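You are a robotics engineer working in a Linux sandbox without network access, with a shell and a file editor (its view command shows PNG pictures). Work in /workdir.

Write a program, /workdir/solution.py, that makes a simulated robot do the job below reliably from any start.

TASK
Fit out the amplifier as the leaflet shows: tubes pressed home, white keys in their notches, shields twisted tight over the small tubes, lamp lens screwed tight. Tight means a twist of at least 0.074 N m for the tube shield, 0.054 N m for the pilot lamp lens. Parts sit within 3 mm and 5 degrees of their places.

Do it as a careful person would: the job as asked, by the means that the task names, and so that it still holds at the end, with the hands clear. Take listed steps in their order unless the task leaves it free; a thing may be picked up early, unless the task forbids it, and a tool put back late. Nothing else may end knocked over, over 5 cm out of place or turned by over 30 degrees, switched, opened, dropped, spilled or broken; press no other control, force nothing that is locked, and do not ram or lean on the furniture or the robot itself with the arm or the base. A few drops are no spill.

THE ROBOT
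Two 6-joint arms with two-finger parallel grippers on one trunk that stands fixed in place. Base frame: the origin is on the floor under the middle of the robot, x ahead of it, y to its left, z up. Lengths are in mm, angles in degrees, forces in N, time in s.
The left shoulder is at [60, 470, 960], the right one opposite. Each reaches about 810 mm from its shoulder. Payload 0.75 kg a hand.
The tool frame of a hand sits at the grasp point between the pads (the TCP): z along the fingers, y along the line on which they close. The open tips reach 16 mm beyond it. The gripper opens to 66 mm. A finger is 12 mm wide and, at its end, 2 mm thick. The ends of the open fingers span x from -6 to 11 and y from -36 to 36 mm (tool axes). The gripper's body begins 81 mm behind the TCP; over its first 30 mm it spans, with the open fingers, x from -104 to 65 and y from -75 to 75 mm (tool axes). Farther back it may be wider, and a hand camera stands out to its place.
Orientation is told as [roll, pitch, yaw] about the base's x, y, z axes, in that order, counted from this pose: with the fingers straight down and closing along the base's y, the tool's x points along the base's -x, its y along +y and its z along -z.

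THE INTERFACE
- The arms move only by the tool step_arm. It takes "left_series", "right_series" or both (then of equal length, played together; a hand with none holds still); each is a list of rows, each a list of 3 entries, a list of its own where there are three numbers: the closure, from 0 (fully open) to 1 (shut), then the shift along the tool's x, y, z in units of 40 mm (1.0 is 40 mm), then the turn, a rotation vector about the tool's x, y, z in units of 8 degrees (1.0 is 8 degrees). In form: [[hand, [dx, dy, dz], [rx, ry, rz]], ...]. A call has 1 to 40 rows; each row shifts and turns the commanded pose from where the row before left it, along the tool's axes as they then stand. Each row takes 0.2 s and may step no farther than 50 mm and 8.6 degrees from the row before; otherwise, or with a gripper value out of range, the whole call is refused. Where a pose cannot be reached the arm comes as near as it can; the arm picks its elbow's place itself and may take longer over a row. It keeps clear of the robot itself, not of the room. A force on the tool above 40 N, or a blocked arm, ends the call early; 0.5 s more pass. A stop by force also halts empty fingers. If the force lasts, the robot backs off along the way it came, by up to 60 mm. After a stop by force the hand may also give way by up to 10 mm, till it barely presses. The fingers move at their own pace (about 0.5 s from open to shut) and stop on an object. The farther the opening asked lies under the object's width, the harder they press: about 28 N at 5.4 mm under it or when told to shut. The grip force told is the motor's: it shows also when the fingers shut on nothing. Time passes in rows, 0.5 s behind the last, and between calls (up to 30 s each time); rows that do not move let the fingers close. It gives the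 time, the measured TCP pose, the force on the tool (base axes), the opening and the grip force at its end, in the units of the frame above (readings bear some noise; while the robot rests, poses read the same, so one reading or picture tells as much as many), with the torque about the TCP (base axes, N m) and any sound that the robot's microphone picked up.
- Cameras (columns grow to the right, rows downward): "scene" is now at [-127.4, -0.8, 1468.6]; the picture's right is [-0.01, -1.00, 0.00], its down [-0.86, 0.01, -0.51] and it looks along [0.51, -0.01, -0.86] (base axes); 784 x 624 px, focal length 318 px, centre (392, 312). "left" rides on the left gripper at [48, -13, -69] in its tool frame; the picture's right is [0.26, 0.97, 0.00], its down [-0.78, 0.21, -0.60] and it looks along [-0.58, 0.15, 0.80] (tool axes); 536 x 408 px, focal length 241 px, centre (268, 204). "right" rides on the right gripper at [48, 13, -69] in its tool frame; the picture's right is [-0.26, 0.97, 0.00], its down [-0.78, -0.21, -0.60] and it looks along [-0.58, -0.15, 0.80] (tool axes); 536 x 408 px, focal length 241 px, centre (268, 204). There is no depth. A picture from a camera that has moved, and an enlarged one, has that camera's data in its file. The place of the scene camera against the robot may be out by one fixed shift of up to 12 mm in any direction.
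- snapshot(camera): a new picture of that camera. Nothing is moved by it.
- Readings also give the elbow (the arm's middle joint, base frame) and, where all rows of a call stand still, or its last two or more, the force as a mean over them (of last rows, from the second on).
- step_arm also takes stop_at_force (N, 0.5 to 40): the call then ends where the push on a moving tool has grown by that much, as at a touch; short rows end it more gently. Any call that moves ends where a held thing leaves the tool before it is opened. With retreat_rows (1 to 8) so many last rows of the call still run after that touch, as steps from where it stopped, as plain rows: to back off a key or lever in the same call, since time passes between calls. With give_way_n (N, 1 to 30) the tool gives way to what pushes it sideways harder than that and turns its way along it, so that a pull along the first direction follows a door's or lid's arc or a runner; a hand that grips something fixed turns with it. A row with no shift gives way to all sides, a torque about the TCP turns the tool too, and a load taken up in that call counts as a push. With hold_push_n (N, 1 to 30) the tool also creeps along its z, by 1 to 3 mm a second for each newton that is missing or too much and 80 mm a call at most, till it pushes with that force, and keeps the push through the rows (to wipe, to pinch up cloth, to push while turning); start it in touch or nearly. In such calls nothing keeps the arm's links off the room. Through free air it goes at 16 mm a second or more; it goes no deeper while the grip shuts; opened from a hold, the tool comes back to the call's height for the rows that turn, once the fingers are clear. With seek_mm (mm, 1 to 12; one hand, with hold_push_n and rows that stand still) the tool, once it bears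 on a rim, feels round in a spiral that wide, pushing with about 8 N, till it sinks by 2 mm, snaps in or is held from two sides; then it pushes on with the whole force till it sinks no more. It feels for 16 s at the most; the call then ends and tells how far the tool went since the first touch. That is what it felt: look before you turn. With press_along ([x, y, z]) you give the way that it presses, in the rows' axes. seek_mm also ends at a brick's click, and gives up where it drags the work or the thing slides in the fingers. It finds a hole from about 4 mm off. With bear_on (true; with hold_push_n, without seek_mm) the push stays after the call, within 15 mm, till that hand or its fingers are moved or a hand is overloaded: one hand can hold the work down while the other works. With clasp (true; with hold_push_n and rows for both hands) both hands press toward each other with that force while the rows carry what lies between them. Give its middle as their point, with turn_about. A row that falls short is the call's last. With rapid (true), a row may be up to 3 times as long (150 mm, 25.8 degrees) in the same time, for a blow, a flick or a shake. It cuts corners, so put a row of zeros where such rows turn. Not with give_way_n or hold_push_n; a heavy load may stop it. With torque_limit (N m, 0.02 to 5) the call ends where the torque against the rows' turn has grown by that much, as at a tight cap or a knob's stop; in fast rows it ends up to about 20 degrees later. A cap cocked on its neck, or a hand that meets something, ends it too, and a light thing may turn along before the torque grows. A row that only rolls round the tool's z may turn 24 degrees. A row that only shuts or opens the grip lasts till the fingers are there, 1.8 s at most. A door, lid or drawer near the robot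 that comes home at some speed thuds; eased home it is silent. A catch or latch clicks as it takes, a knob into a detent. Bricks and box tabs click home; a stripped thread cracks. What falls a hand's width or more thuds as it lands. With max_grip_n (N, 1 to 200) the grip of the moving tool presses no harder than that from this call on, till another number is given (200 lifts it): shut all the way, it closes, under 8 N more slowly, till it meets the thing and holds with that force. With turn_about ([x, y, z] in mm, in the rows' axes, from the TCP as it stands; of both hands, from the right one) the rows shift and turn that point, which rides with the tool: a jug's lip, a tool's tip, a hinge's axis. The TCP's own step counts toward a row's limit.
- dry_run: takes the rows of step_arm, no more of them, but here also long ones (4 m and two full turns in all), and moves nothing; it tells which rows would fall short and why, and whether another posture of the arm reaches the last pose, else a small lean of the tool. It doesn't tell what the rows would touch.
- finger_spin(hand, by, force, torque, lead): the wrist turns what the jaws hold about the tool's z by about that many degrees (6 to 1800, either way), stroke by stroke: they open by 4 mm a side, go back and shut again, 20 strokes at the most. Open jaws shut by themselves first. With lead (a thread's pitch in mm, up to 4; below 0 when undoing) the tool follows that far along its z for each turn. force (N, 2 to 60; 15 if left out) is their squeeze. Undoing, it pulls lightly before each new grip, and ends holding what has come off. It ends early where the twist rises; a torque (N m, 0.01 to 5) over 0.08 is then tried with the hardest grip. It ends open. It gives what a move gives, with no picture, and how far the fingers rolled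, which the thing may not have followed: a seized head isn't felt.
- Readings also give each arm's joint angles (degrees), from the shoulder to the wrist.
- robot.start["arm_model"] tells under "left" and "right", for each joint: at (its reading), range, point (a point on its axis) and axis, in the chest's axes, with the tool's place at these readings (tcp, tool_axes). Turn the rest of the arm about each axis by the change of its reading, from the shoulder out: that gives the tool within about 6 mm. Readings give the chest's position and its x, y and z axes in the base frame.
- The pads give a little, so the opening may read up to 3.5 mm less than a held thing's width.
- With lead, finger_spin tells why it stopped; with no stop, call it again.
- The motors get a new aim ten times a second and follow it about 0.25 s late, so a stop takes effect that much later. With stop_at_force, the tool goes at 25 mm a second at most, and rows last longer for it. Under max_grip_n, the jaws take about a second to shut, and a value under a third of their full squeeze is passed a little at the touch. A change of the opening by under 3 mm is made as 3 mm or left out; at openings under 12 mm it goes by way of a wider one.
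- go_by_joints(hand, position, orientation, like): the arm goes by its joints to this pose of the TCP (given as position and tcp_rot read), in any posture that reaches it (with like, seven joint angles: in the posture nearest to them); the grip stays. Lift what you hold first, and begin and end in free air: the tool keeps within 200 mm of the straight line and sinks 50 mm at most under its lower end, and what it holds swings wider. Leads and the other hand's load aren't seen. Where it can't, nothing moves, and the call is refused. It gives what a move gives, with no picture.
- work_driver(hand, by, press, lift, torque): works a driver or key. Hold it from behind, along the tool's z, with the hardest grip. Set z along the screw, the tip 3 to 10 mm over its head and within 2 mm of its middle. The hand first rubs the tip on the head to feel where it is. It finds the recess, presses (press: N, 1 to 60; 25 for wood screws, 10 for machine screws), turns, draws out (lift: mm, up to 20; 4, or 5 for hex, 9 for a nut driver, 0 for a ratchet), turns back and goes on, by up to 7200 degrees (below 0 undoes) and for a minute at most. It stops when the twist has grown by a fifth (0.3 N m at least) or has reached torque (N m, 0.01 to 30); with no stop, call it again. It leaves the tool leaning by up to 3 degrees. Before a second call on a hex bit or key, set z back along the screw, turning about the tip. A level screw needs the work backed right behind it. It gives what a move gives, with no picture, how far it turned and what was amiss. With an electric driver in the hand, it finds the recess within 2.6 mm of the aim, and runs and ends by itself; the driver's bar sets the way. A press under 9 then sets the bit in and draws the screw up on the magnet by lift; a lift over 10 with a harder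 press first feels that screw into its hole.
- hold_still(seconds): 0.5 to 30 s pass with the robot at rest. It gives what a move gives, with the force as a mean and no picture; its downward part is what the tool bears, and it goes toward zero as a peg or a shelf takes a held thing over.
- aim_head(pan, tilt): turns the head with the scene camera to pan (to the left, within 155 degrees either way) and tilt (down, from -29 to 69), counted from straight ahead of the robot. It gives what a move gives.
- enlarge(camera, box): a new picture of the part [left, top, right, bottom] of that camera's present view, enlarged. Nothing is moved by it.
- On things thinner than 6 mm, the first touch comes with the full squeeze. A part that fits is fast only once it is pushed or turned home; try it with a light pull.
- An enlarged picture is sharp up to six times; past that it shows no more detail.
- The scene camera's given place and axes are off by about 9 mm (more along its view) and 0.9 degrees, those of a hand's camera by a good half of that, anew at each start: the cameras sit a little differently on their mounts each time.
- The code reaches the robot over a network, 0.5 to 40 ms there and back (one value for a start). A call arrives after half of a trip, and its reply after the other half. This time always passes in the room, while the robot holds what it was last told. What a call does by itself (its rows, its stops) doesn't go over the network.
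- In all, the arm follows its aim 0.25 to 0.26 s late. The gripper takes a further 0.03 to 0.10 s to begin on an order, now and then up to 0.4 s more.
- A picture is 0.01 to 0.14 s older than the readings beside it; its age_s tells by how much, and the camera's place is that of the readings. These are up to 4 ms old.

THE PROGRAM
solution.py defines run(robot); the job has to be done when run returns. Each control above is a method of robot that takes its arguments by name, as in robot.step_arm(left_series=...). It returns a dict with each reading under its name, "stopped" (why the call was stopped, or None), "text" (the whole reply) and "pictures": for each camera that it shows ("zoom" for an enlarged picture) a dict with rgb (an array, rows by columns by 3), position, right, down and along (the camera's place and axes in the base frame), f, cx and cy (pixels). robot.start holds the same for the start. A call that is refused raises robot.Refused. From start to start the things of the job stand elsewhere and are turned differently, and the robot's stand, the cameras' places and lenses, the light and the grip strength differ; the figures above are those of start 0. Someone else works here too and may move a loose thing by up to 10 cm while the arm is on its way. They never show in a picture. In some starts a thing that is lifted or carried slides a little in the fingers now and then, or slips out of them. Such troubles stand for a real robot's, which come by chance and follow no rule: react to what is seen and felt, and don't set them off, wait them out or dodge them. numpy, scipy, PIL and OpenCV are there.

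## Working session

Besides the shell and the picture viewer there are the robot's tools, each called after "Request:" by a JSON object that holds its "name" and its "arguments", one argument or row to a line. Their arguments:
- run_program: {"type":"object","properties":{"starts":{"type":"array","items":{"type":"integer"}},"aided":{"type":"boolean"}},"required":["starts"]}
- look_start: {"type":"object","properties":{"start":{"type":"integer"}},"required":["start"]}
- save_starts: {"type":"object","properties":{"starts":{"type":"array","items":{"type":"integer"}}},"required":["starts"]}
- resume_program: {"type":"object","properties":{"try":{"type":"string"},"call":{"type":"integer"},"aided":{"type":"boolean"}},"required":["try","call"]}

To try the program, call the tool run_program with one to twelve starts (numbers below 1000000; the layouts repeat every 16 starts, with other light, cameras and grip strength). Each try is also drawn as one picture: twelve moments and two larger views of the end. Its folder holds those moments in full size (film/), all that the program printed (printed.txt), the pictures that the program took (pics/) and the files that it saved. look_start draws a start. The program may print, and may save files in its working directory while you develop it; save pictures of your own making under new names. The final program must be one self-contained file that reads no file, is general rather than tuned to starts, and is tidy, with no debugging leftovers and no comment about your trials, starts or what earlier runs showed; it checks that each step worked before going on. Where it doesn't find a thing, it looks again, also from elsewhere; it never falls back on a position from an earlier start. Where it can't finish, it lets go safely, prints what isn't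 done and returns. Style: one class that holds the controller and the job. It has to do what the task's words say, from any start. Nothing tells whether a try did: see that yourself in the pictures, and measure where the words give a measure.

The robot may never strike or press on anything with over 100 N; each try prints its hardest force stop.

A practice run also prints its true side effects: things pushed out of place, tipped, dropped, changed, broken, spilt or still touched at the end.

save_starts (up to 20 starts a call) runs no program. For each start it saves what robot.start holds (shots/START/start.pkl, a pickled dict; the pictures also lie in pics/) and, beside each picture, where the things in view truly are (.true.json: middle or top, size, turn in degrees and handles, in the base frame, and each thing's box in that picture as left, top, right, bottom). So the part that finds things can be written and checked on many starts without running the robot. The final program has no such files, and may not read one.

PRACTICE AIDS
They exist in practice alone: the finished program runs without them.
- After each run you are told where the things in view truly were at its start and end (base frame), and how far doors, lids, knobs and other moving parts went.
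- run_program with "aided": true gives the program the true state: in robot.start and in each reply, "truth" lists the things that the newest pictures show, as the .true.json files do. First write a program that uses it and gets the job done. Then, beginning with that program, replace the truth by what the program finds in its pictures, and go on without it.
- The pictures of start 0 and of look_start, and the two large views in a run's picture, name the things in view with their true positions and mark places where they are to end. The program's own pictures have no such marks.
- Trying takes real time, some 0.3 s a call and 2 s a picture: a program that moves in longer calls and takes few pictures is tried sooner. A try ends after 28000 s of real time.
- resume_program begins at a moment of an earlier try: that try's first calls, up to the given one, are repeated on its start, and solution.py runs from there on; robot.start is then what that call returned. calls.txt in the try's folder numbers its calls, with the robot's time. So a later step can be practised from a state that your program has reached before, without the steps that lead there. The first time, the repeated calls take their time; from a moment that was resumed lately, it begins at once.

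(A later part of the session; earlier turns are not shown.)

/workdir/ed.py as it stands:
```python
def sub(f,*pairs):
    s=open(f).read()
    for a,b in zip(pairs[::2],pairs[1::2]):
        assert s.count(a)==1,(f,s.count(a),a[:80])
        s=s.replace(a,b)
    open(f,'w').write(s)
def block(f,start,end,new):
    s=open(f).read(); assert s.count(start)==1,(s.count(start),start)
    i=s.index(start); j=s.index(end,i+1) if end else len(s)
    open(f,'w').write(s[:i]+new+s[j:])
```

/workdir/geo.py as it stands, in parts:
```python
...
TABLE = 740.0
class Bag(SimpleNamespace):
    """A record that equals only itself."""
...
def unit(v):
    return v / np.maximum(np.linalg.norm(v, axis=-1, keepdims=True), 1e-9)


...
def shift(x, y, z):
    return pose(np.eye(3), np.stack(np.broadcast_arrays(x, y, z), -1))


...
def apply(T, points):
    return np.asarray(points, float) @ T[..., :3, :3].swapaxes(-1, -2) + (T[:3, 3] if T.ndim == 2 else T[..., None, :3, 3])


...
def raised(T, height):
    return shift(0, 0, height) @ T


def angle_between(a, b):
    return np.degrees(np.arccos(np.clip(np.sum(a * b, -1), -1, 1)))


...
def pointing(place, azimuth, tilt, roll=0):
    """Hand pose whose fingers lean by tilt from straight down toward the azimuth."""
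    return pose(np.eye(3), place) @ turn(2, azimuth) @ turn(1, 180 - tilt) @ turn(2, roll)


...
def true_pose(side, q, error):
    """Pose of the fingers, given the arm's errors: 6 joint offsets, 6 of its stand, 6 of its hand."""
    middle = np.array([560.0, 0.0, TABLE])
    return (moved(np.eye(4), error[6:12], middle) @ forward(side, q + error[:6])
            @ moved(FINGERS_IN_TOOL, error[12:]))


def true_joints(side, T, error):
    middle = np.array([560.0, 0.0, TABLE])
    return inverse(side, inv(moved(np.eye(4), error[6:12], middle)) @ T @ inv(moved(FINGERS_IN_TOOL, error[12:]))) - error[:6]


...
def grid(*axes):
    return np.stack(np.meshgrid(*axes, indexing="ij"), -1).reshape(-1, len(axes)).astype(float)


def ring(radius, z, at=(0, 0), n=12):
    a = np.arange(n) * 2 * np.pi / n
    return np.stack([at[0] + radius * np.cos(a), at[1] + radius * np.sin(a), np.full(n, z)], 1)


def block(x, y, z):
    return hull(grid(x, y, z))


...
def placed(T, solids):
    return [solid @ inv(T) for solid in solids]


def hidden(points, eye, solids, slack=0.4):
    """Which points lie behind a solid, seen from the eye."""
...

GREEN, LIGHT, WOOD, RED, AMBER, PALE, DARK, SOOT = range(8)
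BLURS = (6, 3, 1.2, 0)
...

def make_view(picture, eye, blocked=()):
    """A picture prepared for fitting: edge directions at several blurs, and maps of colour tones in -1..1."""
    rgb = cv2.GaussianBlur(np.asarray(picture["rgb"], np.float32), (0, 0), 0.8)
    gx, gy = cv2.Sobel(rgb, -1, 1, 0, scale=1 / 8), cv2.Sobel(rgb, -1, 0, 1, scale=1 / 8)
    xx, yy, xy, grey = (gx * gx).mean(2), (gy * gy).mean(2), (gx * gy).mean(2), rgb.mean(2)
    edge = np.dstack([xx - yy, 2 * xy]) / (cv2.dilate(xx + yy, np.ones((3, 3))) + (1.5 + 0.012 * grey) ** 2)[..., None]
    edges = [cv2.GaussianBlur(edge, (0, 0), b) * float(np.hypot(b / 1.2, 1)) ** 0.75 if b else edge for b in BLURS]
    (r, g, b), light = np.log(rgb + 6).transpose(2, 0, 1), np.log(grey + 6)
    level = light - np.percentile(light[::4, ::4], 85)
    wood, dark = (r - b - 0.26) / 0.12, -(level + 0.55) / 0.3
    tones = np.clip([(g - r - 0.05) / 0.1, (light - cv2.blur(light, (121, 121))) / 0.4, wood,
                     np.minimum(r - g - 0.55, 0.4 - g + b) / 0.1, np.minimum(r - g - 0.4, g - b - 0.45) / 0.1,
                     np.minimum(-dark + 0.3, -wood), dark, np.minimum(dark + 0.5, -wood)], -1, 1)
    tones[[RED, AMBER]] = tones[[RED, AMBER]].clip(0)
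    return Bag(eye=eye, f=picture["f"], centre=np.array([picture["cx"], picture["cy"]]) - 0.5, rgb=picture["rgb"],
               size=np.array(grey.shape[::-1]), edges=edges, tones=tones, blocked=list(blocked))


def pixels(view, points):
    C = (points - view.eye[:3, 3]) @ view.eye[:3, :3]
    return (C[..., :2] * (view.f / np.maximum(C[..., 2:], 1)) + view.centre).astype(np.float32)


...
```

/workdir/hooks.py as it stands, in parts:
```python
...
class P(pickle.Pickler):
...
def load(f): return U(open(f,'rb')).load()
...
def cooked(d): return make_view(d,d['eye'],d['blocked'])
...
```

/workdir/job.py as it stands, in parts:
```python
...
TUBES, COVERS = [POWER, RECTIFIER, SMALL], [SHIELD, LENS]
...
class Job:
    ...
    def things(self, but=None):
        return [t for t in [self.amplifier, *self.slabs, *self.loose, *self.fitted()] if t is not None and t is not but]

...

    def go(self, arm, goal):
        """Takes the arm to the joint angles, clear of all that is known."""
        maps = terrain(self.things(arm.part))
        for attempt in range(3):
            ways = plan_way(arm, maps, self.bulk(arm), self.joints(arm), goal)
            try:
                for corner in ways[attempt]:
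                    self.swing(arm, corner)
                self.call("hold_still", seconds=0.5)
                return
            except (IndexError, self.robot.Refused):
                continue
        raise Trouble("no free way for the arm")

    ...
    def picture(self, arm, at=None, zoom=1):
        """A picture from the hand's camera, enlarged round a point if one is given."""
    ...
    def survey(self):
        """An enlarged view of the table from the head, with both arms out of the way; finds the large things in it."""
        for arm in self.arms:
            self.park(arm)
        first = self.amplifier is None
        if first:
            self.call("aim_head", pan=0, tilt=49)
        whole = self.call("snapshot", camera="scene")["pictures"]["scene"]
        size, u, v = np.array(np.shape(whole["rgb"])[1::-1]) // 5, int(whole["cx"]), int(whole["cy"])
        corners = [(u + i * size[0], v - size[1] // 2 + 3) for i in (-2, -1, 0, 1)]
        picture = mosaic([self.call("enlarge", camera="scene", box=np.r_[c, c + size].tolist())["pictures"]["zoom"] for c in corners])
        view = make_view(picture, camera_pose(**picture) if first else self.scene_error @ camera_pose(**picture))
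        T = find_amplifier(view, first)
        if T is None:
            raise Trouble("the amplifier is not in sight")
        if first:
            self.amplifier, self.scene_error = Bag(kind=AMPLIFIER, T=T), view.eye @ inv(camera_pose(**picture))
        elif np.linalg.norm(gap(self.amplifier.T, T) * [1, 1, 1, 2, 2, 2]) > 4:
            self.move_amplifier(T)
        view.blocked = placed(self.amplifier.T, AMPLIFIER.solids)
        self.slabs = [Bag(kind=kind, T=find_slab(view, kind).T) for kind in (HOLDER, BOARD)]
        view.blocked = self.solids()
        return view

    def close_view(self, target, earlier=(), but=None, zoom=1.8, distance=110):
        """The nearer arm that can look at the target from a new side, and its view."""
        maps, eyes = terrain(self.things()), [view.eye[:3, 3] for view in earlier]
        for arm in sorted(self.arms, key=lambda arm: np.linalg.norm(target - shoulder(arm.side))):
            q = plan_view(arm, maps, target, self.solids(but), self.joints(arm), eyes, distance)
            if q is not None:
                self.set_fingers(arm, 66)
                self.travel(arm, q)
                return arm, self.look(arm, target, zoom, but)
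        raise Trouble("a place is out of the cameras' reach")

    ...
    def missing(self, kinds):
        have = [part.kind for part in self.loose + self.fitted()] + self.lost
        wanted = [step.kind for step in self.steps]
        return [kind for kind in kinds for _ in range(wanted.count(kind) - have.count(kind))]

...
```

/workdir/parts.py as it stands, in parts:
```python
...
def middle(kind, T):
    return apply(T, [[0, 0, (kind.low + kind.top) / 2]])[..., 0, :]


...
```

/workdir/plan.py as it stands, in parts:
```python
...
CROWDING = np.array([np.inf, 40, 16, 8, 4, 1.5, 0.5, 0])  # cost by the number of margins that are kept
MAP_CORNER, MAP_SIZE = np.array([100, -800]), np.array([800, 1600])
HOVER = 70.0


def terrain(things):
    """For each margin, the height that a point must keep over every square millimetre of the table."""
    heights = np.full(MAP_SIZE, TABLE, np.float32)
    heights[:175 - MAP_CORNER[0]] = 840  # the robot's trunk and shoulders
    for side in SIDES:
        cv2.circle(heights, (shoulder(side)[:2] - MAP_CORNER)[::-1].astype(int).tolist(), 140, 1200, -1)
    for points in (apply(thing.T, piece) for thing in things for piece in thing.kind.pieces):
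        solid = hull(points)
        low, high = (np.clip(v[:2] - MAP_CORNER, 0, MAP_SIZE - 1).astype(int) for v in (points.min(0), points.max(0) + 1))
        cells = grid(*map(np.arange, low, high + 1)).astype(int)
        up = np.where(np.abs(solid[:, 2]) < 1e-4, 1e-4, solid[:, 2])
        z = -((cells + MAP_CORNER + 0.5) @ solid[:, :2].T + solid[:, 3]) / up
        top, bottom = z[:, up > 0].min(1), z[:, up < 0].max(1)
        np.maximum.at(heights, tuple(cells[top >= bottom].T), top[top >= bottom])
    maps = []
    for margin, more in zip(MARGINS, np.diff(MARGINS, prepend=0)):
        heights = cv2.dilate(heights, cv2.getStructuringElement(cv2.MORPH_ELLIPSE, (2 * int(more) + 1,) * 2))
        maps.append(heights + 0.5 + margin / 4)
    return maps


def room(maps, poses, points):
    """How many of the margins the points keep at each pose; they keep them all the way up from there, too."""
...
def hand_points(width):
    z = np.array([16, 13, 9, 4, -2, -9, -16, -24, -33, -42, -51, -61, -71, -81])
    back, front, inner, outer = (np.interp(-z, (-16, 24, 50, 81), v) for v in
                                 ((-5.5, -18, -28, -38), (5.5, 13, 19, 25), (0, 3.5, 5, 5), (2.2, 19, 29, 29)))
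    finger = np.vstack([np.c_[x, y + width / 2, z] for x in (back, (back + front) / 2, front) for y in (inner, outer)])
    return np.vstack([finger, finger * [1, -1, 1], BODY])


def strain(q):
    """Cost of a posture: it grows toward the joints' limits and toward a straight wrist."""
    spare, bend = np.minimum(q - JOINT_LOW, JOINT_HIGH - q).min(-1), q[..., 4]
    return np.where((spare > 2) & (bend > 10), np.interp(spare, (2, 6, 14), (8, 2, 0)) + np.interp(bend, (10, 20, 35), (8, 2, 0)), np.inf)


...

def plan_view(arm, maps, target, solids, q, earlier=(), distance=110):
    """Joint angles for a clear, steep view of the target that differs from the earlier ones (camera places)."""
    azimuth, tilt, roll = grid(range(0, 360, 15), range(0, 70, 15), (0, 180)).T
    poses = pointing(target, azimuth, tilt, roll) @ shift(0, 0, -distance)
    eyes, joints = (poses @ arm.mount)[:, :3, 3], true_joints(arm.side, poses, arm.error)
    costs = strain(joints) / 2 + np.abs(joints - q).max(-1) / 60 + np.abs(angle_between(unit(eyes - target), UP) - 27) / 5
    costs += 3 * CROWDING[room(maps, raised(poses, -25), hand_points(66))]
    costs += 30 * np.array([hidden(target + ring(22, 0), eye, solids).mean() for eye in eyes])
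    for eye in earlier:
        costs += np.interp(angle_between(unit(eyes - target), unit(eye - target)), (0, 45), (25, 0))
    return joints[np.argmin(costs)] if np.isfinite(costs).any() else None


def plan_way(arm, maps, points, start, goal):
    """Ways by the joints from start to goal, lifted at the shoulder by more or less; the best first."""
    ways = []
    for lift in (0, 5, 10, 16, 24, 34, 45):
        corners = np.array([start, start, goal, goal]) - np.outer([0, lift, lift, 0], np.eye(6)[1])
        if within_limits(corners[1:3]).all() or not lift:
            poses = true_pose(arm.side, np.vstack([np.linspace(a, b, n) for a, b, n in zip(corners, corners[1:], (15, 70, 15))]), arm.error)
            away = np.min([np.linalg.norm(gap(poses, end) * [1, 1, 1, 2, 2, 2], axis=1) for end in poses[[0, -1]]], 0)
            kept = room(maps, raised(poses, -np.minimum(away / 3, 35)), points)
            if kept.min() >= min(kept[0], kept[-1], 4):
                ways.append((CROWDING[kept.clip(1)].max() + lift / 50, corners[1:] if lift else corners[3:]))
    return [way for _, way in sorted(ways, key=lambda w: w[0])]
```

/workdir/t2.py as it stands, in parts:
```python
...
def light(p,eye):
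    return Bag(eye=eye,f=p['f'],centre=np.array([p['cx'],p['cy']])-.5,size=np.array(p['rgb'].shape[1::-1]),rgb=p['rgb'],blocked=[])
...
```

Request:
{"name": "run_program", "arguments": {
  "starts": [32,33,34,35,36,37,38,39],
  "aided": true
}}

```text
start 32: the program ran to its end; ended at 476 s after 346 calls; force stops 0; side effects: none; picture: runs/039_start32/film.png
truly, at the start (base frame, mm): amplifier chassis middle [520.0, -65.0, 801.0], turned -90.0 degrees; power tube middle [529.0, 350.0, 793.0], turned -44.0 degrees; power tube middle [537.0, 284.0, 793.0], turned -139.0 degrees; rectifier tube middle [430.0, 400.0, 755.0], turned 128.0 degrees; small glass tube middle [427.0, 336.0, 750.0], turned 78.0 degrees; small glass tube middle [366.0, 184.0, 751.0], turned -176.0 degrees; small glass tube middle [435.0, 248.0, 750.0], turned 168.0 degrees; tube shield middle [584.0, -271.0, 757.0], turned -18.0 degrees; tube shield middle [420.0, -572.0, 754.0], turned 67.0 degrees; tube shield middle [557.0, -393.0, 763.0], turned -175.0 degrees; pilot lamp lens middle [586.0, -309.0, 749.0], turned 128.0 degrees; tube holder middle [510.0, 279.0, 749.0], turned -84.0 degrees; red patch lead middle [642.0, 280.0, 748.0]
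truly, at the end (base frame, mm): amplifier chassis middle [520.0, -65.0, 801.0], turned -90.0 degrees; power tube middle [529.0, 350.0, 793.0], turned -44.0 degrees; power tube middle [537.0, 284.0, 793.0], turned -137.0 degrees; rectifier tube middle [430.0, 400.0, 755.0], turned 128.0 degrees; small glass tube middle [427.0, 336.0, 750.0], turned 78.0 degrees; small glass tube middle [366.0, 184.0, 751.0], turned -176.0 degrees; small glass tube middle [435.0, 248.0, 750.0], turned 168.0 degrees; tube shield middle [584.0, -271.0, 757.0], turned -18.0 degrees; tube shield middle [420.0, -572.0, 754.0], turned 67.0 degrees; tube shield middle [557.0, -393.0, 763.0], turned -175.0 degrees; pilot lamp lens middle [586.0, -309.0, 749.0], turned 128.0 degrees; red plug middle [621.0, 386.0, 751.0], turned 0.0 degrees; red plug middle [661.0, 386.0, 751.0], turned 0.0 degrees; blue plug middle [699.0, 386.0, 751.0], turned 0.0 degrees; red patch lead middle [642.0, 280.0, 748.0]; grey cable mat middle [680.0, 305.0, 742.0], turned -90.0 degrees
[12] survey amp [551.4 -72.4] 0.1 [array([534., 272.]), array([ 528., -363.])]
[72] survey amp [551.4 -72.4] 0.1 [array([534., 272.]), array([ 528., -363.])]
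missed [('tube shield', array([ 609.9, -278.3,  757. ])), ('pilot lamp lens', array([ 612. , -316.3,  749. ]))] 24 10
RSS 681 346 475.9

start 33: the program ran to its end; ended at 491 s after 330 calls; force stops 0; side effects: none; picture: runs/039_start33/film.png
truly, at the start (base frame, mm): amplifier chassis middle [520.0, -65.0, 801.0], turned -90.0 degrees; power tube middle [531.0, 314.0, 793.0], turned -50.0 degrees; power tube middle [411.0, 274.0, 754.0], turned 166.0 degrees; rectifier tube middle [448.0, 124.0, 755.0], turned 80.0 degrees; small glass tube middle [581.0, 233.0, 750.0], turned -92.0 degrees; small glass tube middle [473.0, 245.0, 779.0], turned -90.0 degrees; small glass tube middle [473.0, 370.0, 750.0], turned -163.0 degrees; tube shield middle [463.0, -256.0, 759.0], turned 134.0 degrees; tube shield middle [495.0, -456.0, 759.0], turned -112.0 degrees; tube shield middle [322.0, -450.0, 754.0], turned -176.0 degrees; pilot lamp lens middle [477.0, -320.0, 758.0], turned 70.0 degrees; tube holder middle [505.0, 245.0, 749.0], turned -90.0 degrees; red patch lead middle [642.0, 280.0, 748.0]
truly, at the end (base frame, mm): amplifier chassis middle [520.0, -65.0, 801.0], turned -90.0 degrees; power tube middle [507.0, 375.0, 765.0], turned 147.0 degrees; power tube middle [411.0, 274.0, 754.0], turned 166.0 degrees; rectifier tube middle [448.0, 124.0, 755.0], turned 80.0 degrees; small glass tube middle [581.0, 233.0, 750.0], turned -92.0 degrees; small glass tube middle [473.0, 245.0, 779.0], turned -90.0 degrees; small glass tube middle [470.0, 375.0, 751.0], turned 107.0 degrees; tube shield middle [463.0, -256.0, 759.0], turned 134.0 degrees; tube shield middle [495.0, -456.0, 759.0], turned -112.0 degrees; tube shield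 middle [322.0, -450.0, 754.0], turned -176.0 degrees; pilot lamp lens middle [477.0, -320.0, 758.0], turned 70.0 degrees; red plug middle [621.0, 386.0, 751.0], turned 0.0 degrees; red plug middle [661.0, 386.0, 751.0], turned 0.0 degrees; red patch lead middle [642.0, 280.0, 748.0]; grey cable mat middle [680.0, 305.0, 742.0], turned -90.0 degrees; blue plug middle [699.0, 386.0, 751.0], turned 0.0 degrees
[12] survey amp [523.3 -70.8] -0.5 [array([505., 239.]), array([ 500., -360.])]
[71] survey amp [523.3 -70.8] -0.5 [array([505., 239.]), array([ 500., -360.])]
missed [('small glass tube', array([581. , 226.7, 750. ])), ('tube shield', array([ 458.5, -261.2,  759. ])), ('tube shield', array([ 488.6, -461.5,  759. ])), ('tube shield', array([ 315.7, -453.9,  754. ]))] 24 10
RSS 679 330 490.4

start 34: the program ran to its end; ended at 513 s after 355 calls; force stops 0; side effects: none; picture: runs/039_start34/film.png
truly, at the start (base frame, mm): amplifier chassis middle [520.0, -15.0, 801.0], turned -90.0 degrees; power tube middle [531.0, 364.0, 793.0], turned -50.0 degrees; power tube middle [532.0, 297.0, 793.0], turned -145.0 degrees; rectifier tube middle [531.0, 224.0, 787.0], turned -65.0 degrees; small glass tube middle [447.0, 423.0, 750.0], turned 104.0 degrees; small glass tube middle [473.0, 295.0, 779.0], turned -90.0 degrees; small glass tube middle [464.0, 177.0, 750.0], turned -96.0 degrees; tube shield middle [547.0, -314.0, 762.0], turned -108.0 degrees; tube shield middle [474.0, -269.0, 763.0], turned -141.0 degrees; tube shield middle [355.0, -186.0, 754.0], turned 141.0 degrees; pilot lamp lens middle [488.0, -208.0, 749.0], turned -52.0 degrees; tube holder middle [505.0, 295.0, 749.0], turned -90.0 degrees; shield board middle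 [505.0, -305.0, 744.0], turned -90.0 degrees; red patch lead middle [642.0, 330.0, 748.0]
truly, at the end (base frame, mm): amplifier chassis middle [520.0, -15.0, 801.0], turned -90.0 degrees; power tube middle [610.0, 388.0, 764.0], turned 62.0 degrees; power tube middle [588.0, 284.0, 769.0], turned -74.0 degrees; rectifier tube middle [531.0, 224.0, 787.0], turned -65.0 degrees; small glass tube middle [447.0, 423.0, 750.0], turned 104.0 degrees; small glass tube middle [473.0, 295.0, 779.0], turned -90.0 degrees; small glass tube middle [464.0, 177.0, 750.0], turned -96.0 degrees; tube shield middle [547.0, -314.0, 762.0], turned -108.0 degrees; tube shield middle [474.0, -269.0, 763.0], turned -141.0 degrees; tube shield middle [355.0, -186.0, 754.0], turned 141.0 degrees; pilot lamp lens middle [488.0, -208.0, 749.0], turned -52.0 degrees; red plug middle [622.0, 436.0, 752.0], turned 10.0 degrees; red plug middle [661.0, 436.0, 751.0], turned 0.0 degrees; red patch lead middle [642.0, 330.0, 748.0]; grey cable mat middle [680.0, 355.0, 742.0], turned -90.0 degrees; blue plug middle [699.0, 436.0, 751.0], turned 0.0 degrees
[12] survey amp [535.6 -10.8] 0.3 [array([512., 299.]), array([ 517., -301.])]
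[73] survey amp [535.6 -10.8] 0.3 [array([512., 299.]), array([ 517., -301.])]
missed [] 24 10
RSS 680 355 512.6

start 35: the program ran to its end; ended at 542 s after 381 calls; force stops 0; side effects: none; picture: runs/039_start35/film.png
truly, at the start (base frame, mm): amplifier chassis middle [570.0, 35.0, 801.0], turned -90.0 degrees; power tube middle [581.0, 414.0, 793.0], turned -50.0 degrees; power tube middle [582.0, 347.0, 793.0], turned -145.0 degrees; rectifier tube middle [582.0, 216.0, 779.0], turned 60.0 degrees; small glass tube middle [523.0, 415.0, 779.0], turned -90.0 degrees; small glass tube middle [481.0, 332.0, 750.0], turned 171.0 degrees; small glass tube middle [527.0, 227.0, 750.0], turned -89.0 degrees; tube shield middle [632.0, -193.0, 754.0], turned -18.0 degrees; tube shield middle [503.0, -210.0, 762.0], turned 103.0 degrees; tube shield middle [558.0, -245.0, 763.0], turned -115.0 degrees; pilot lamp lens middle [530.0, -348.0, 758.0], turned 141.0 degrees; tube holder middle [555.0, 345.0, 749.0], turned -90.0 degrees; red patch lead middle [692.0, 380.0, 748.0]; red plug middle [671.0, 486.0, 751.0], turned 0.0 degrees
truly, at the end (base frame, mm): amplifier chassis middle [570.0, 35.0, 801.0], turned -90.0 degrees; power tube middle [581.0, 414.0, 793.0], turned -49.0 degrees; power tube middle [528.0, 330.0, 773.0], turned -61.0 degrees; rectifier tube middle [582.0, 216.0, 779.0], turned 60.0 degrees; small glass tube middle [523.0, 415.0, 779.0], turned -90.0 degrees; small glass tube middle [481.0, 332.0, 750.0], turned 171.0 degrees; small glass tube middle [527.0, 227.0, 750.0], turned -89.0 degrees; tube shield middle [632.0, -193.0, 754.0], turned -18.0 degrees; tube shield middle [503.0, -210.0, 762.0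], turned 103.0 degrees; tube shield middle [558.0, -245.0, 763.0], turned -115.0 degrees; pilot lamp lens middle [530.0, -348.0, 758.0], turned 141.0 degrees; red plug middle [671.0, 486.0, 751.0], turned 0.0 degrees; tube holder middle [555.0, 345.0, 749.0], turned -90.0 degrees; red patch lead middle [692.0, 380.0, 748.0]; red plug middle [711.0, 486.0, 751.0], turned 0.0 degrees; grey cable mat middle [730.0, 405.0, 742.0], turned -90.0 degrees
[12] survey amp [570.8  35.5] -0.3 [array([551., 345.]), array([ 538., -269.])]
[74] survey amp [570.8  35.5] -0.3 [array([551., 345.]), array([ 537., -269.])]
missed [('tube shield', array([ 625.6, -192.8,  754. ]))] 24 10
RSS 687 381 542.0

start 36: the program did not end by itself; ended at 216 s after 109 calls; force stops 0; side effects: none; picture: runs/039_start36/film.png
truly, at the start (base frame, mm): amplifier chassis middle [578.0, 38.0, 801.0], turned -91.0 degrees; power tube middle [582.0, 413.0, 793.0], turned -50.0 degrees; power tube middle [582.0, 346.0, 793.0], turned -145.0 degrees; rectifier tube middle [581.0, 274.0, 787.0], turned -65.0 degrees; small glass tube middle [482.0, 372.0, 750.0], turned 96.0 degrees; small glass tube middle [484.0, 464.0, 750.0], turned 66.0 degrees; small glass tube middle [480.0, 268.0, 750.0], turned -173.0 degrees; tube shield middle [423.0, -424.0, 754.0], turned 35.0 degrees; tube shield middle [505.0, -286.0, 762.0], turned -72.0 degrees; tube shield middle [593.0, -203.0, 763.0], turned 2.0 degrees; pilot lamp lens middle [517.0, -182.0, 758.0], turned 158.0 degrees; shield board middle [552.0, -255.0, 744.0], turned -88.0 degrees; tube holder middle [555.0, 345.0, 749.0], turned -90.0 degrees
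truly, at the end (base frame, mm): amplifier chassis middle [578.0, 38.0, 801.0], turned -91.0 degrees; power tube middle [582.0, 413.0, 793.0], turned -50.0 degrees; power tube middle [582.0, 347.0, 793.0], turned -143.0 degrees; rectifier tube middle [581.0, 274.0, 787.0], turned -65.0 degrees; small glass tube middle [482.0, 372.0, 750.0], turned 96.0 degrees; small glass tube middle [484.0, 464.0, 750.0], turned 66.0 degrees; small glass tube middle [480.0, 268.0, 750.0], turned -173.0 degrees; tube shield middle [423.0, -424.0, 754.0], turned 35.0 degrees; tube shield middle [505.0, -286.0, 762.0], turned -72.0 degrees; tube shield middle [593.0, -203.0, 763.0], turned 2.0 degrees; pilot lamp lens middle [517.0, -182.0, 758.0], turned 158.0 degrees; red plug middle [671.0, 486.0, 751.0], turned 0.0 degrees; red plug middle [711.0, 486.0, 751.0], turned 0.0 degrees; tube holder middle [555.0, 345.0, 749.0], turned -90.0 degrees; red patch lead middle [692.0, 380.0, 748.0]; blue plug middle [749.0, 486.0, 751.0], turned 0.0 degrees
[12] survey amp [580.2  46.1] -1.0 [array([551., 353.]), array([ 542., -245.])]
[74] survey amp [580.2  46.1] -1.0 [array([551., 353.]), array([ 541., -245.])]
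missed [('small glass tube', array([476. , 276.1, 750. ]))] 24 10

start 37: the program ran to its end; ended at 510 s after 364 calls; force stops 0; side effects: none; picture: runs/039_start37/film.png
truly, at the start (base frame, mm): amplifier chassis middle [570.0, 85.0, 801.0], turned -90.0 degrees; power tube middle [575.0, 459.0, 793.0], turned -50.0 degrees; power tube middle [575.0, 392.0, 793.0], turned -145.0 degrees; rectifier tube middle [574.0, 320.0, 787.0], turned -65.0 degrees; small glass tube middle [440.0, 505.0, 751.0], turned -33.0 degrees; small glass tube middle [466.0, 436.0, 750.0], turned 135.0 degrees; small glass tube middle [516.0, 321.0, 779.0], turned -90.0 degrees; tube shield middle [502.0, -131.0, 763.0], turned -100.0 degrees; tube shield middle [579.0, -99.0, 754.0], turned 84.0 degrees; tube shield middle [520.0, -280.0, 763.0], turned 70.0 degrees; pilot lamp lens middle [618.0, -299.0, 749.0], turned -34.0 degrees; shield board middle [555.0, -205.0, 744.0], turned -90.0 degrees; tube holder middle [548.0, 391.0, 749.0], turned -90.0 degrees
truly, at the end (base frame, mm): amplifier chassis middle [570.0, 85.0, 801.0], turned -90.0 degrees; power tube middle [638.0, 452.0, 760.0], turned -156.0 degrees; power tube middle [541.0, 395.0, 773.0], turned -85.0 degrees; rectifier tube middle [574.0, 320.0, 787.0], turned -65.0 degrees; small glass tube middle [440.0, 505.0, 751.0], turned -33.0 degrees; small glass tube middle [466.0, 436.0, 750.0], turned 135.0 degrees; small glass tube middle [516.0, 321.0, 779.0], turned -90.0 degrees; tube shield middle [502.0, -131.0, 763.0], turned -100.0 degrees; tube shield middle [579.0, -99.0, 754.0], turned 84.0 degrees; tube shield middle [520.0, -280.0, 763.0], turned 70.0 degrees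; pilot lamp lens middle [618.0, -299.0, 749.0], turned -34.0 degrees; red plug middle [671.0, 536.0, 751.0], turned 0.0 degrees; red plug middle [711.0, 536.0, 751.0], turned 0.0 degrees; red patch lead middle [692.0, 430.0, 748.0]; grey cable mat middle [730.0, 455.0, 742.0], turned -90.0 degrees; tube holder middle [548.0, 391.0, 749.0], turned -90.0 degrees
[12] survey amp [575.7  87.6] -0.3 [array([550., 393.]), array([ 553., -202.])]
[73] survey amp [575.7  87.6] -0.3 [array([550., 393.]), array([ 553., -202.])]
missed [] 24 10
RSS 689 364 509.9

start 38: the program ran to its end; ended at 510 s after 368 calls; force stops 0; side effects: none; picture: runs/039_start38/film.png
truly, at the start (base frame, mm): amplifier chassis middle [570.0, -65.0, 801.0], turned -90.0 degrees; power tube middle [582.0, 313.0, 793.0], turned -50.0 degrees; power tube middle [582.0, 246.0, 793.0], turned -145.0 degrees; rectifier tube middle [561.0, 116.0, 755.0], turned -96.0 degrees; small glass tube middle [475.0, 224.0, 750.0], turned 158.0 degrees; small glass tube middle [633.0, 145.0, 750.0], turned -111.0 degrees; small glass tube middle [478.0, 172.0, 750.0], turned -100.0 degrees; tube shield middle [537.0, -418.0, 763.0], turned 65.0 degrees; tube shield middle [509.0, -258.0, 760.0], turned 40.0 degrees; tube shield middle [626.0, -391.0, 761.0], turned -101.0 degrees; pilot lamp lens middle [538.0, -384.0, 758.0], turned -173.0 degrees; tube holder middle [555.0, 245.0, 749.0], turned -90.0 degrees; shield board middle [555.0, -355.0, 744.0], turned -90.0 degrees
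truly, at the end (base frame, mm): amplifier chassis middle [570.0, -65.0, 801.0], turned -90.0 degrees; power tube middle [582.0, 313.0, 793.0], turned -45.0 degrees; power tube middle [635.0, 273.0, 769.0], turned 78.0 degrees; rectifier tube middle [561.0, 116.0, 755.0], turned -96.0 degrees; small glass tube middle [445.0, 312.0, 751.0], turned 174.0 degrees; small glass tube middle [633.0, 145.0, 750.0], turned -111.0 degrees; small glass tube middle [478.0, 172.0, 750.0], turned -100.0 degrees; tube shield middle [537.0, -418.0, 763.0], turned 65.0 degrees; tube shield middle [509.0, -258.0, 760.0], turned 40.0 degrees; tube shield middle [626.0, -391.0, 761.0], turned -101.0 degrees; pilot lamp lens middle [538.0, -384.0, 758.0], turned -173.0 degrees; red plug middle [671.0, 386.0, 751.0], turned 0.0 degrees; tube holder middle [555.0, 245.0, 749.0], turned -90.0 degrees; red patch lead middle [692.0, 280.0, 748.0]; red plug middle [711.0, 386.0, 751.0], turned 0.0 degrees; grey cable mat middle [730.0, 305.0, 742.0], turned -90.0 degrees
[12] survey amp [572.5 -64.4] 0.3 [array([550., 245.]), array([ 551., -354.])]
[73] survey amp [572.5 -64.4] 0.3 [array([549., 245.]), array([ 551., -354.])]
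missed [('small glass tube', array([628.3, 145.9, 750. ])), ('tube shield', array([ 506.5, -257.8,  760. ]))] 24 10
RSS 685 368 510.0

start 39: the program ran to its end; ended at 519 s after 372 calls; force stops 0; side effects: none; picture: runs/039_start39/film.png
truly, at the start (base frame, mm): amplifier chassis middle [570.0, -65.0, 801.0], turned -90.0 degrees; power tube middle [582.0, 313.0, 793.0], turned -50.0 degrees; power tube middle [582.0, 246.0, 793.0], turned -145.0 degrees; rectifier tube middle [637.0, 171.0, 755.0], turned -17.0 degrees; small glass tube middle [523.0, 315.0, 779.0], turned -90.0 degrees; small glass tube middle [482.0, 335.0, 750.0], turned -9.0 degrees; small glass tube middle [473.0, 200.0, 750.0], turned 146.0 degrees; tube shield middle [480.0, -265.0, 753.0], turned 164.0 degrees; tube shield middle [512.0, -346.0, 763.0], turned 59.0 degrees; tube shield middle [622.0, -310.0, 761.0], turned -70.0 degrees; pilot lamp lens middle [536.0, -396.0, 758.0], turned -149.0 degrees; shield board middle [555.0, -355.0, 744.0], turned -90.0 degrees
truly, at the end (base frame, mm): amplifier chassis middle [570.0, -65.0, 801.0], turned -90.0 degrees; power tube middle [541.0, 432.0, 755.0], turned -109.0 degrees; power tube middle [631.0, 256.0, 757.0], turned 0.0 degrees; rectifier tube middle [637.0, 171.0, 755.0], turned -17.0 degrees; small glass tube middle [431.0, 279.0, 751.0], turned -64.0 degrees; small glass tube middle [482.0, 335.0, 750.0], turned -9.0 degrees; small glass tube middle [473.0, 200.0, 750.0], turned 146.0 degrees; tube shield middle [480.0, -265.0, 753.0], turned 164.0 degrees; tube shield middle [512.0, -346.0, 763.0], turned 59.0 degrees; tube shield middle [622.0, -310.0, 761.0], turned -70.0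 degrees; pilot lamp lens middle [536.0, -396.0, 758.0], turned -149.0 degrees; tube holder middle [555.0, 245.0, 749.0], turned -90.0 degrees; red plug middle [671.0, 386.0, 751.0], turned 0.0 degrees; red patch lead middle [692.0, 280.0, 748.0]; red plug middle [711.0, 386.0, 751.0], turned 0.0 degrees; grey cable mat middle [730.0, 305.0, 742.0], turned -90.0 degrees
[11] survey amp [585.1 -64.2] -0.6 [array([567., 246.]), array([ 562., -354.])]
[72] survey amp [585.1 -64.2] -0.6 [array([567., 246.]), array([ 562., -354.])]
missed [('small glass tube', array([495.3, 336.7, 750. ]))] 24 10
RSS 681 372 519.2
```

View /workdir/tmp/m.png

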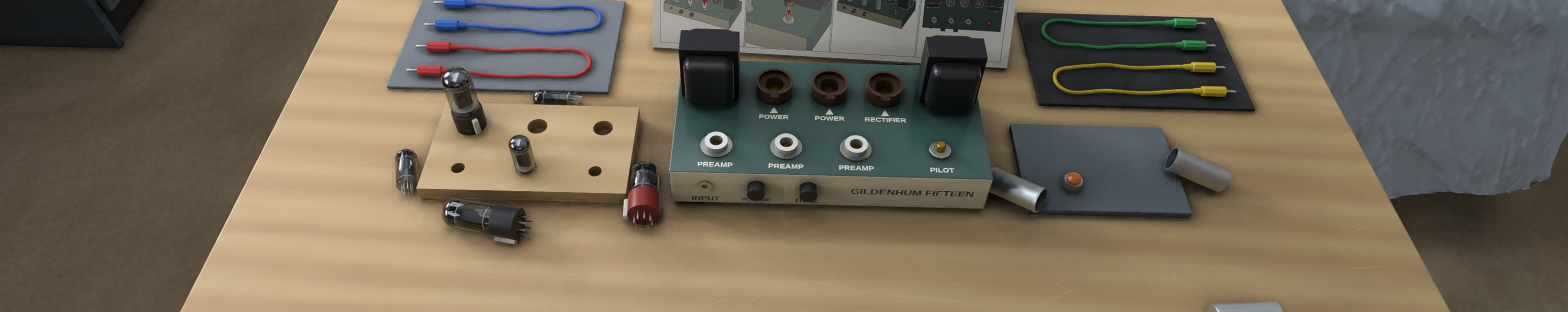

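```bash
cd /workdir; ./py - <<'E'
from ed import *
sub('geo.py',"GREEN, LIGHT, WOOD, RED, AMBER, PALE, DARK, SOOT = range(8)","GREEN, LIGHT, WOOD, RED, AMBER, PALE, DARK, SOOT, ODD, GAUDY = range(10)")
block('geo.py',"def make_view(","def pixels(",'''def edge_maps(rgb):
    """The direction (as a doubled angle) and the clearness of edges, at several blurs."""
    gx, gy = cv2.Sobel(rgb, -1, 1, 0, scale=1 / 8), cv2.Sobel(rgb, -1, 0, 1, scale=1 / 8)
    xx, yy, xy = (gx * gx).mean(2), (gy * gy).mean(2), (gx * gy).mean(2)
    edge = np.dstack([xx - yy, 2 * xy]) / (cv2.dilate(xx + yy, np.ones((3, 3))) + (1.5 + 0.012 * rgb.mean(2)) ** 2)[..., None]
    return [cv2.GaussianBlur(edge, (0, 0), b) * float(np.hypot(b / 1.2, 1)) ** 0.75 if b else edge for b in BLURS]


def oddness(image, cell):
    """How far the values (within -4..4) depart from those that prevail round them, within ten cells."""
    coarse = cv2.resize(image, None, fx=1 / cell, fy=1 / cell, interpolation=cv2.INTER_AREA)
    usual = cv2.medianBlur(np.clip(coarse * 32 + 128.5, 0, 255).astype(np.uint8), 21).astype(np.float32) / 32 - 4
    low, high = (cv2.resize(bound(usual, np.ones((3, 3))), image.shape[::-1]) for bound in (cv2.erode, cv2.dilate))
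    return np.maximum(low - image, image - high)


def tone_maps(rgb, scale):
    """Maps in -1..1 of how well each tone describes a pixel; the scale is in pixels per mm."""
    (r, g, b), light = np.log(rgb + 6).transpose(2, 0, 1), np.log(rgb.mean(2) + 6)
    level = light - np.percentile(light[::4, ::4], 85)
    wood, dark = (r - b - 0.26) / 0.12, -(level + 0.55) / 0.3
    odd = np.maximum(oddness(level, 4 * scale) / 0.3, oddness(r - b, 4 * scale) / 0.13) - 1
    gaudy = np.maximum(np.maximum(r, g) - b - 0.9, np.maximum(g, b) - r - 0.55) / 0.15
    return [tone.clip(-1, 1) for tone in (
        (g - r - 0.05) / 0.1, (light - cv2.blur(light, (121, 121))) / 0.4, wood,
        np.minimum(r - g - 0.55, 0.4 - g + b).clip(0) / 0.1, np.minimum(r - g - 0.4, g - b - 0.45).clip(0) / 0.1,
        np.minimum(0.3 - dark, -wood), dark, np.minimum(dark + 0.5, -wood), odd, gaudy.clip(0))]


def make_view(picture, eye, blocked=()):
    """A picture prepared for fitting; the blocked solids hide what is behind them."""
    rgb = cv2.GaussianBlur(np.asarray(picture["rgb"], np.float32), (0, 0), 0.8)
    scale = picture["f"] / max(1.15 * (eye[2, 3] - TABLE - 15), 150)
    return Bag(eye=eye, f=picture["f"], centre=np.array([picture["cx"], picture["cy"]]) - 0.5, rgb=picture["rgb"], scale=scale,
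               size=np.array(rgb.shape[1::-1]), edges=edge_maps(rgb), tones=tone_maps(rgb, scale), blocked=list(blocked))


''')
E
cat > data.py <<'E'
from hooks import *
import glob
NAMES={'power tube':POWER,'rectifier tube':RECTIFIER,'small glass tube':SMALL,'tube shield':SHIELD,'pilot lamp lens':LENS}
FILES=sorted(glob.glob('/workdir/runs/039_*/data.pkl')+glob.glob('/workdir/runs/04[01]_*/data.pkl'))
def unpack(d):
    d=dict(d,rgb=cv2.imdecode(d['rgb'],1))
    if d['rgb'].shape[1]>3000:
        k=.66; d.update(rgb=cv2.resize(d['rgb'],None,fx=k,fy=k,interpolation=cv2.INTER_AREA),f=d['f']*k,cx=d['cx']*k,cy=d['cy']*k)
    return cooked(d)
def pmap(f,xs):
    from multiprocessing import Pool
    cv2.setNumThreads(1)
    with Pool(2) as P: return P.map(f,xs,1)
E
cat > tmp/a.py <<'E'
from data import *
ims=[]
for f in (FILES[0],FILES[1],FILES[5]):
    v=unpack(load(f)['survey']); o=np.repeat((v.tones[ODD]*127+128).astype(np.uint8)[...,None],3,2); o[v.tones[GAUDY]>.5]=(0,0,255)
    ims.append(np.vstack([v.rgb[:290,300:1800,::-1],o[:290,300:1800]]))
cv2.imwrite('tmp/m.png',cv2.resize(np.vstack(ims),None,fx=.85,fy=.85,interpolation=cv2.INTER_AREA))
E
./py tmp/a.py
```

```text
(no output)
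```

View /workdir/tmp/m.png

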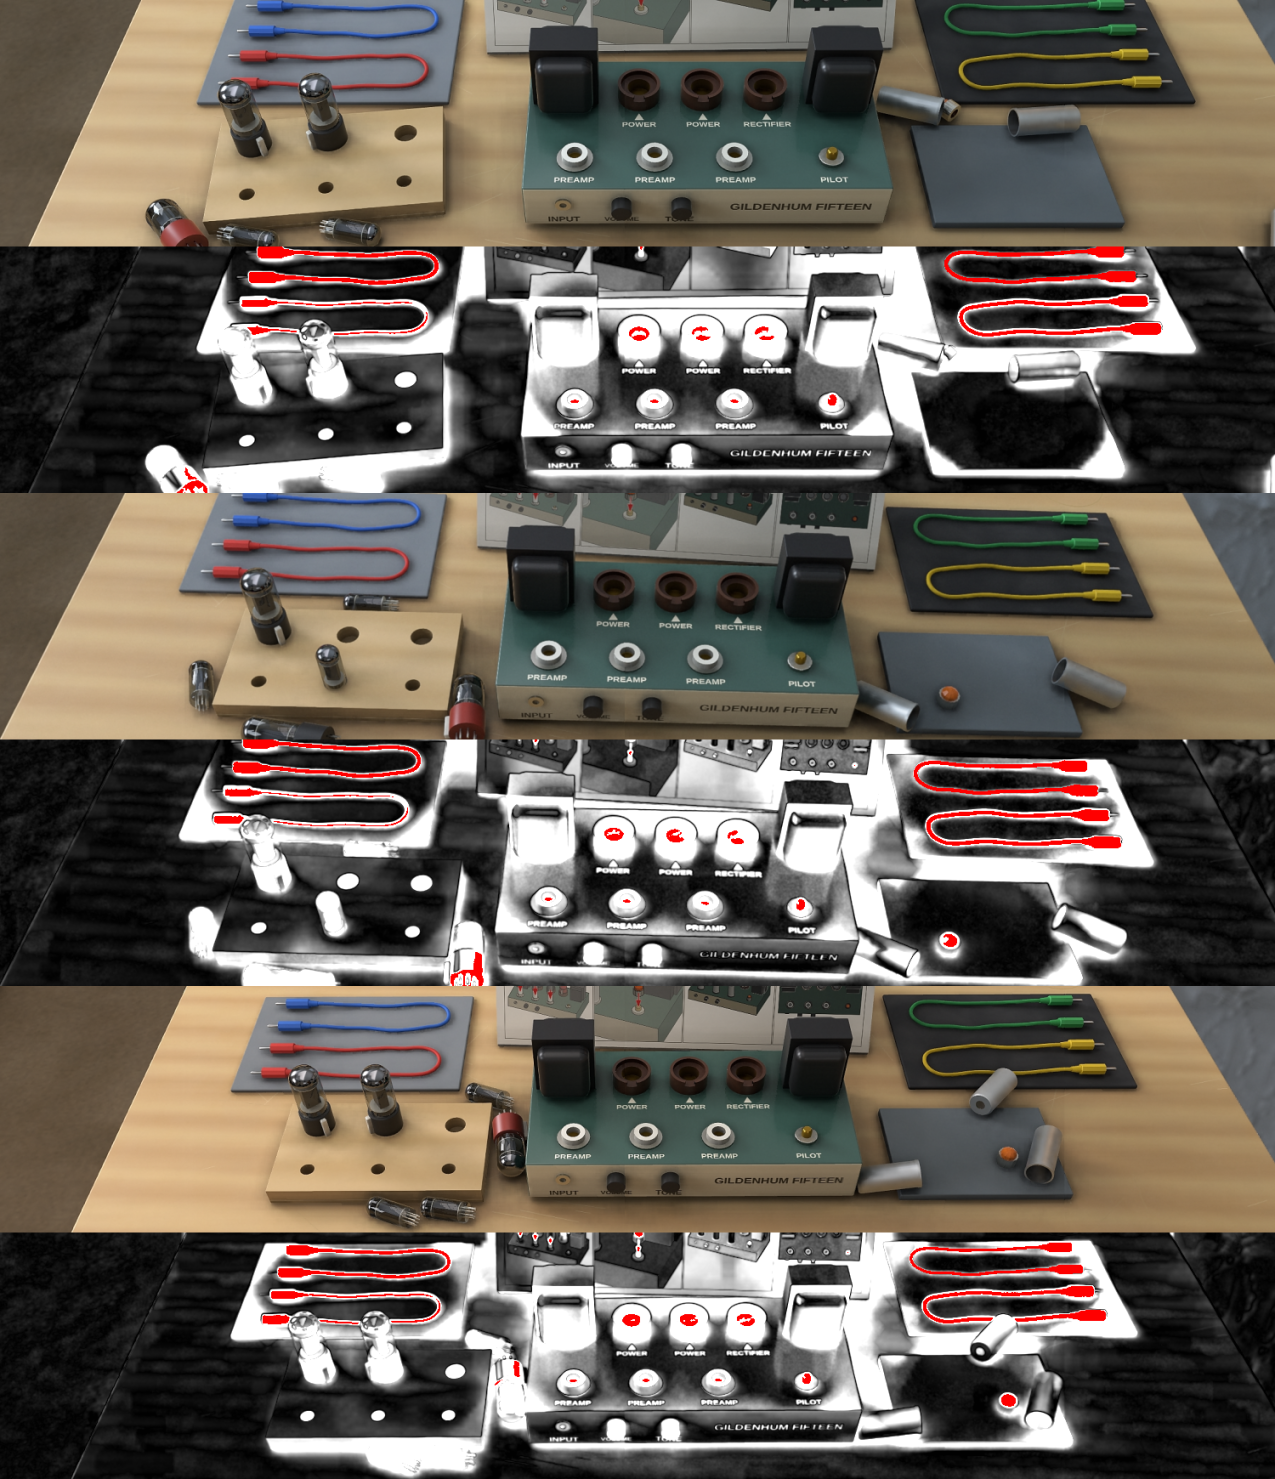

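```bash
cd /workdir; ./py - <<'E'
from ed import *
sub('plan.py','def terrain(things):','def terrain(things, floor=TABLE):','np.full(MAP_SIZE, TABLE, np.float32)','np.full(MAP_SIZE, floor, np.float32)',
'HOVER = 70.0\n','HOVER = 70.0\nOVER_PARTS = TABLE + 98  # no loose part reaches higher\n')
block('plan.py','def plan_view(','def plan_way(','''def plan_view(arm, maps, target, solids, q, earlier=(), nearest=110):
    """Joint angles for a clear, steep view of the target that differs from the earlier ones (camera places)."""
    azimuth, tilt, roll, farther = grid(range(0, 360, 15), range(0, 50, 15), (0, 180), (0, 20, 40, 65)).T
    poses = pointing(target, azimuth, tilt, roll) @ shift(0, 0, -nearest - farther)
    eyes, joints = (poses @ arm.mount)[:, :3, 3], true_joints(arm.side, poses, arm.error)
    costs = strain(joints) / 2 + np.abs(joints - q).max(-1) / 60 + np.abs(angle_between(unit(eyes - target), UP) - 27) / 5
    costs += 3 * CROWDING[room(maps, raised(poses, -14), hand_points(66))] + farther / 15
    for eye in earlier:
        costs += np.interp(angle_between(unit(eyes - target), unit(eye - target)), (0, 45), (25, 0))
    usable = np.isfinite(costs)
    costs[usable] += [30 * hidden(target + ring(22, 0), eye, solids).mean() for eye in eyes[usable]]
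    return joints[np.argmin(costs)] if usable.any() else None


''')
sub('job.py','''    def go(self, arm, goal):
        """Takes the arm to the joint angles, clear of all that is known."""
        maps = terrain(self.things(arm.part))
''','''    def go(self, arm, goal):
        """Takes the arm to the joint angles, clear of all that is known or may be there."""
        maps = terrain(self.things(arm.part), OVER_PARTS if self.missing(TUBES) else TABLE)
''','''        size, u, v = np.array(np.shape(whole["rgb"])[1::-1]) // 5, int(whole["cx"]), int(whole["cy"])
        corners = [(u + i * size[0], v - size[1] // 2 + 3) for i in (-2, -1, 0, 1)]
''','''        size, u, v = (whole["f"] * np.array([0.75, 0.6])).astype(int), int(whole["cx"]), int(whole["cy"])
        corners = [(u - i * size[0], v - size[1] // 2) for i in (1, 0)]
''','but=None, zoom=1.8, distance=110):','but=None, zoom=2, distance=110):','maps, eyes = terrain(self.things()), [view','maps, eyes = terrain(self.things(), OVER_PARTS), [view')
E
cp collect.py solution.py; cat > tmp/a.py <<'E'
from tplan import *
for l in (0,4,8):
    A,fixed,parts=load(l); maps=terrain(fixed,OVER_PARTS)
    for p in parts:
        c=middle(p.kind,p.T); arm=Bag(side='left' if c[1]>0 else 'right',error=np.zeros(18),mount=shift(45,0,-69)); eyes=[]; q=np.array([0,0,90,0,60,0.]); o=''; t=time.time()
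        for k in range(3):
            q=plan_view(arm,maps,c,[s for t in fixed for s in placed(t.T,t.kind.solids)],q,eyes); H=true_pose(arm.side,q,arm.error); eyes.append((H@arm.mount)[:3,3]); o+=f' d{np.linalg.norm(eyes[-1]-c):.0f} z{apply(H,hand_points(66))[:,2].min():.0f} a{angle_between(unit(eyes[-1]-c),unit(eyes[0]-c)):.0f}'
        print(l,c,o,round(time.time()-t,1))
E
./py tmp/a.py | head -14
```

```text
0 [530. 352. 793.]  d185 z882 a0 d185 z882 a45 d185 z882 a45 0.6
0 [536. 282. 794.]  d185 z883 a0 d185 z883 a45 d185 z856 a47 0.6
0 [431. 399. 756.]  d204 z865 a0 d204 z865 a48 d204 z865 a48 0.5
0 [426. 335. 751.]  d204 z860 a0 d204 z860 a48 d204 z860 a48 0.5
0 [365. 184. 751.]  d204 z860 a0 d204 z860 a48 d204 z860 a48 0.5
0 [435. 248. 751.]  d204 z860 a0 d204 z860 a48 d204 z860 a48 0.4
0 [ 583. -270.  757.]  d204 z866 a0 d204 z866 a43 d248 z866 a46 0.4
0 [ 421. -572.  754.]  d204 z863 a0 d204 z863 a48 d204 z863 a48 0.4
0 [ 557. -392.  763.]  d204 z872 a0 d204 z872 a48 d204 z872 a48 0.5
0 [ 586. -312.  750.]  d204 z858 a0 d204 z858 a43 d204 z858 a43 0.4
4 [582. 414. 794.]  d185 z883 a0 d185 z883 a45 d185 z856 a41 0.6
4 [581. 344. 794.]  d185 z884 a0 d185 z884 a45 d185 z884 a45 0.5
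4 [584. 275. 786.]  d185 z876 a0 d185 z876 a45 d185 z876 a40 0.5
4 [481. 371. 752.]  d204 z861 a0 d204 z861 a48 d204 z861 a48 0.4
```

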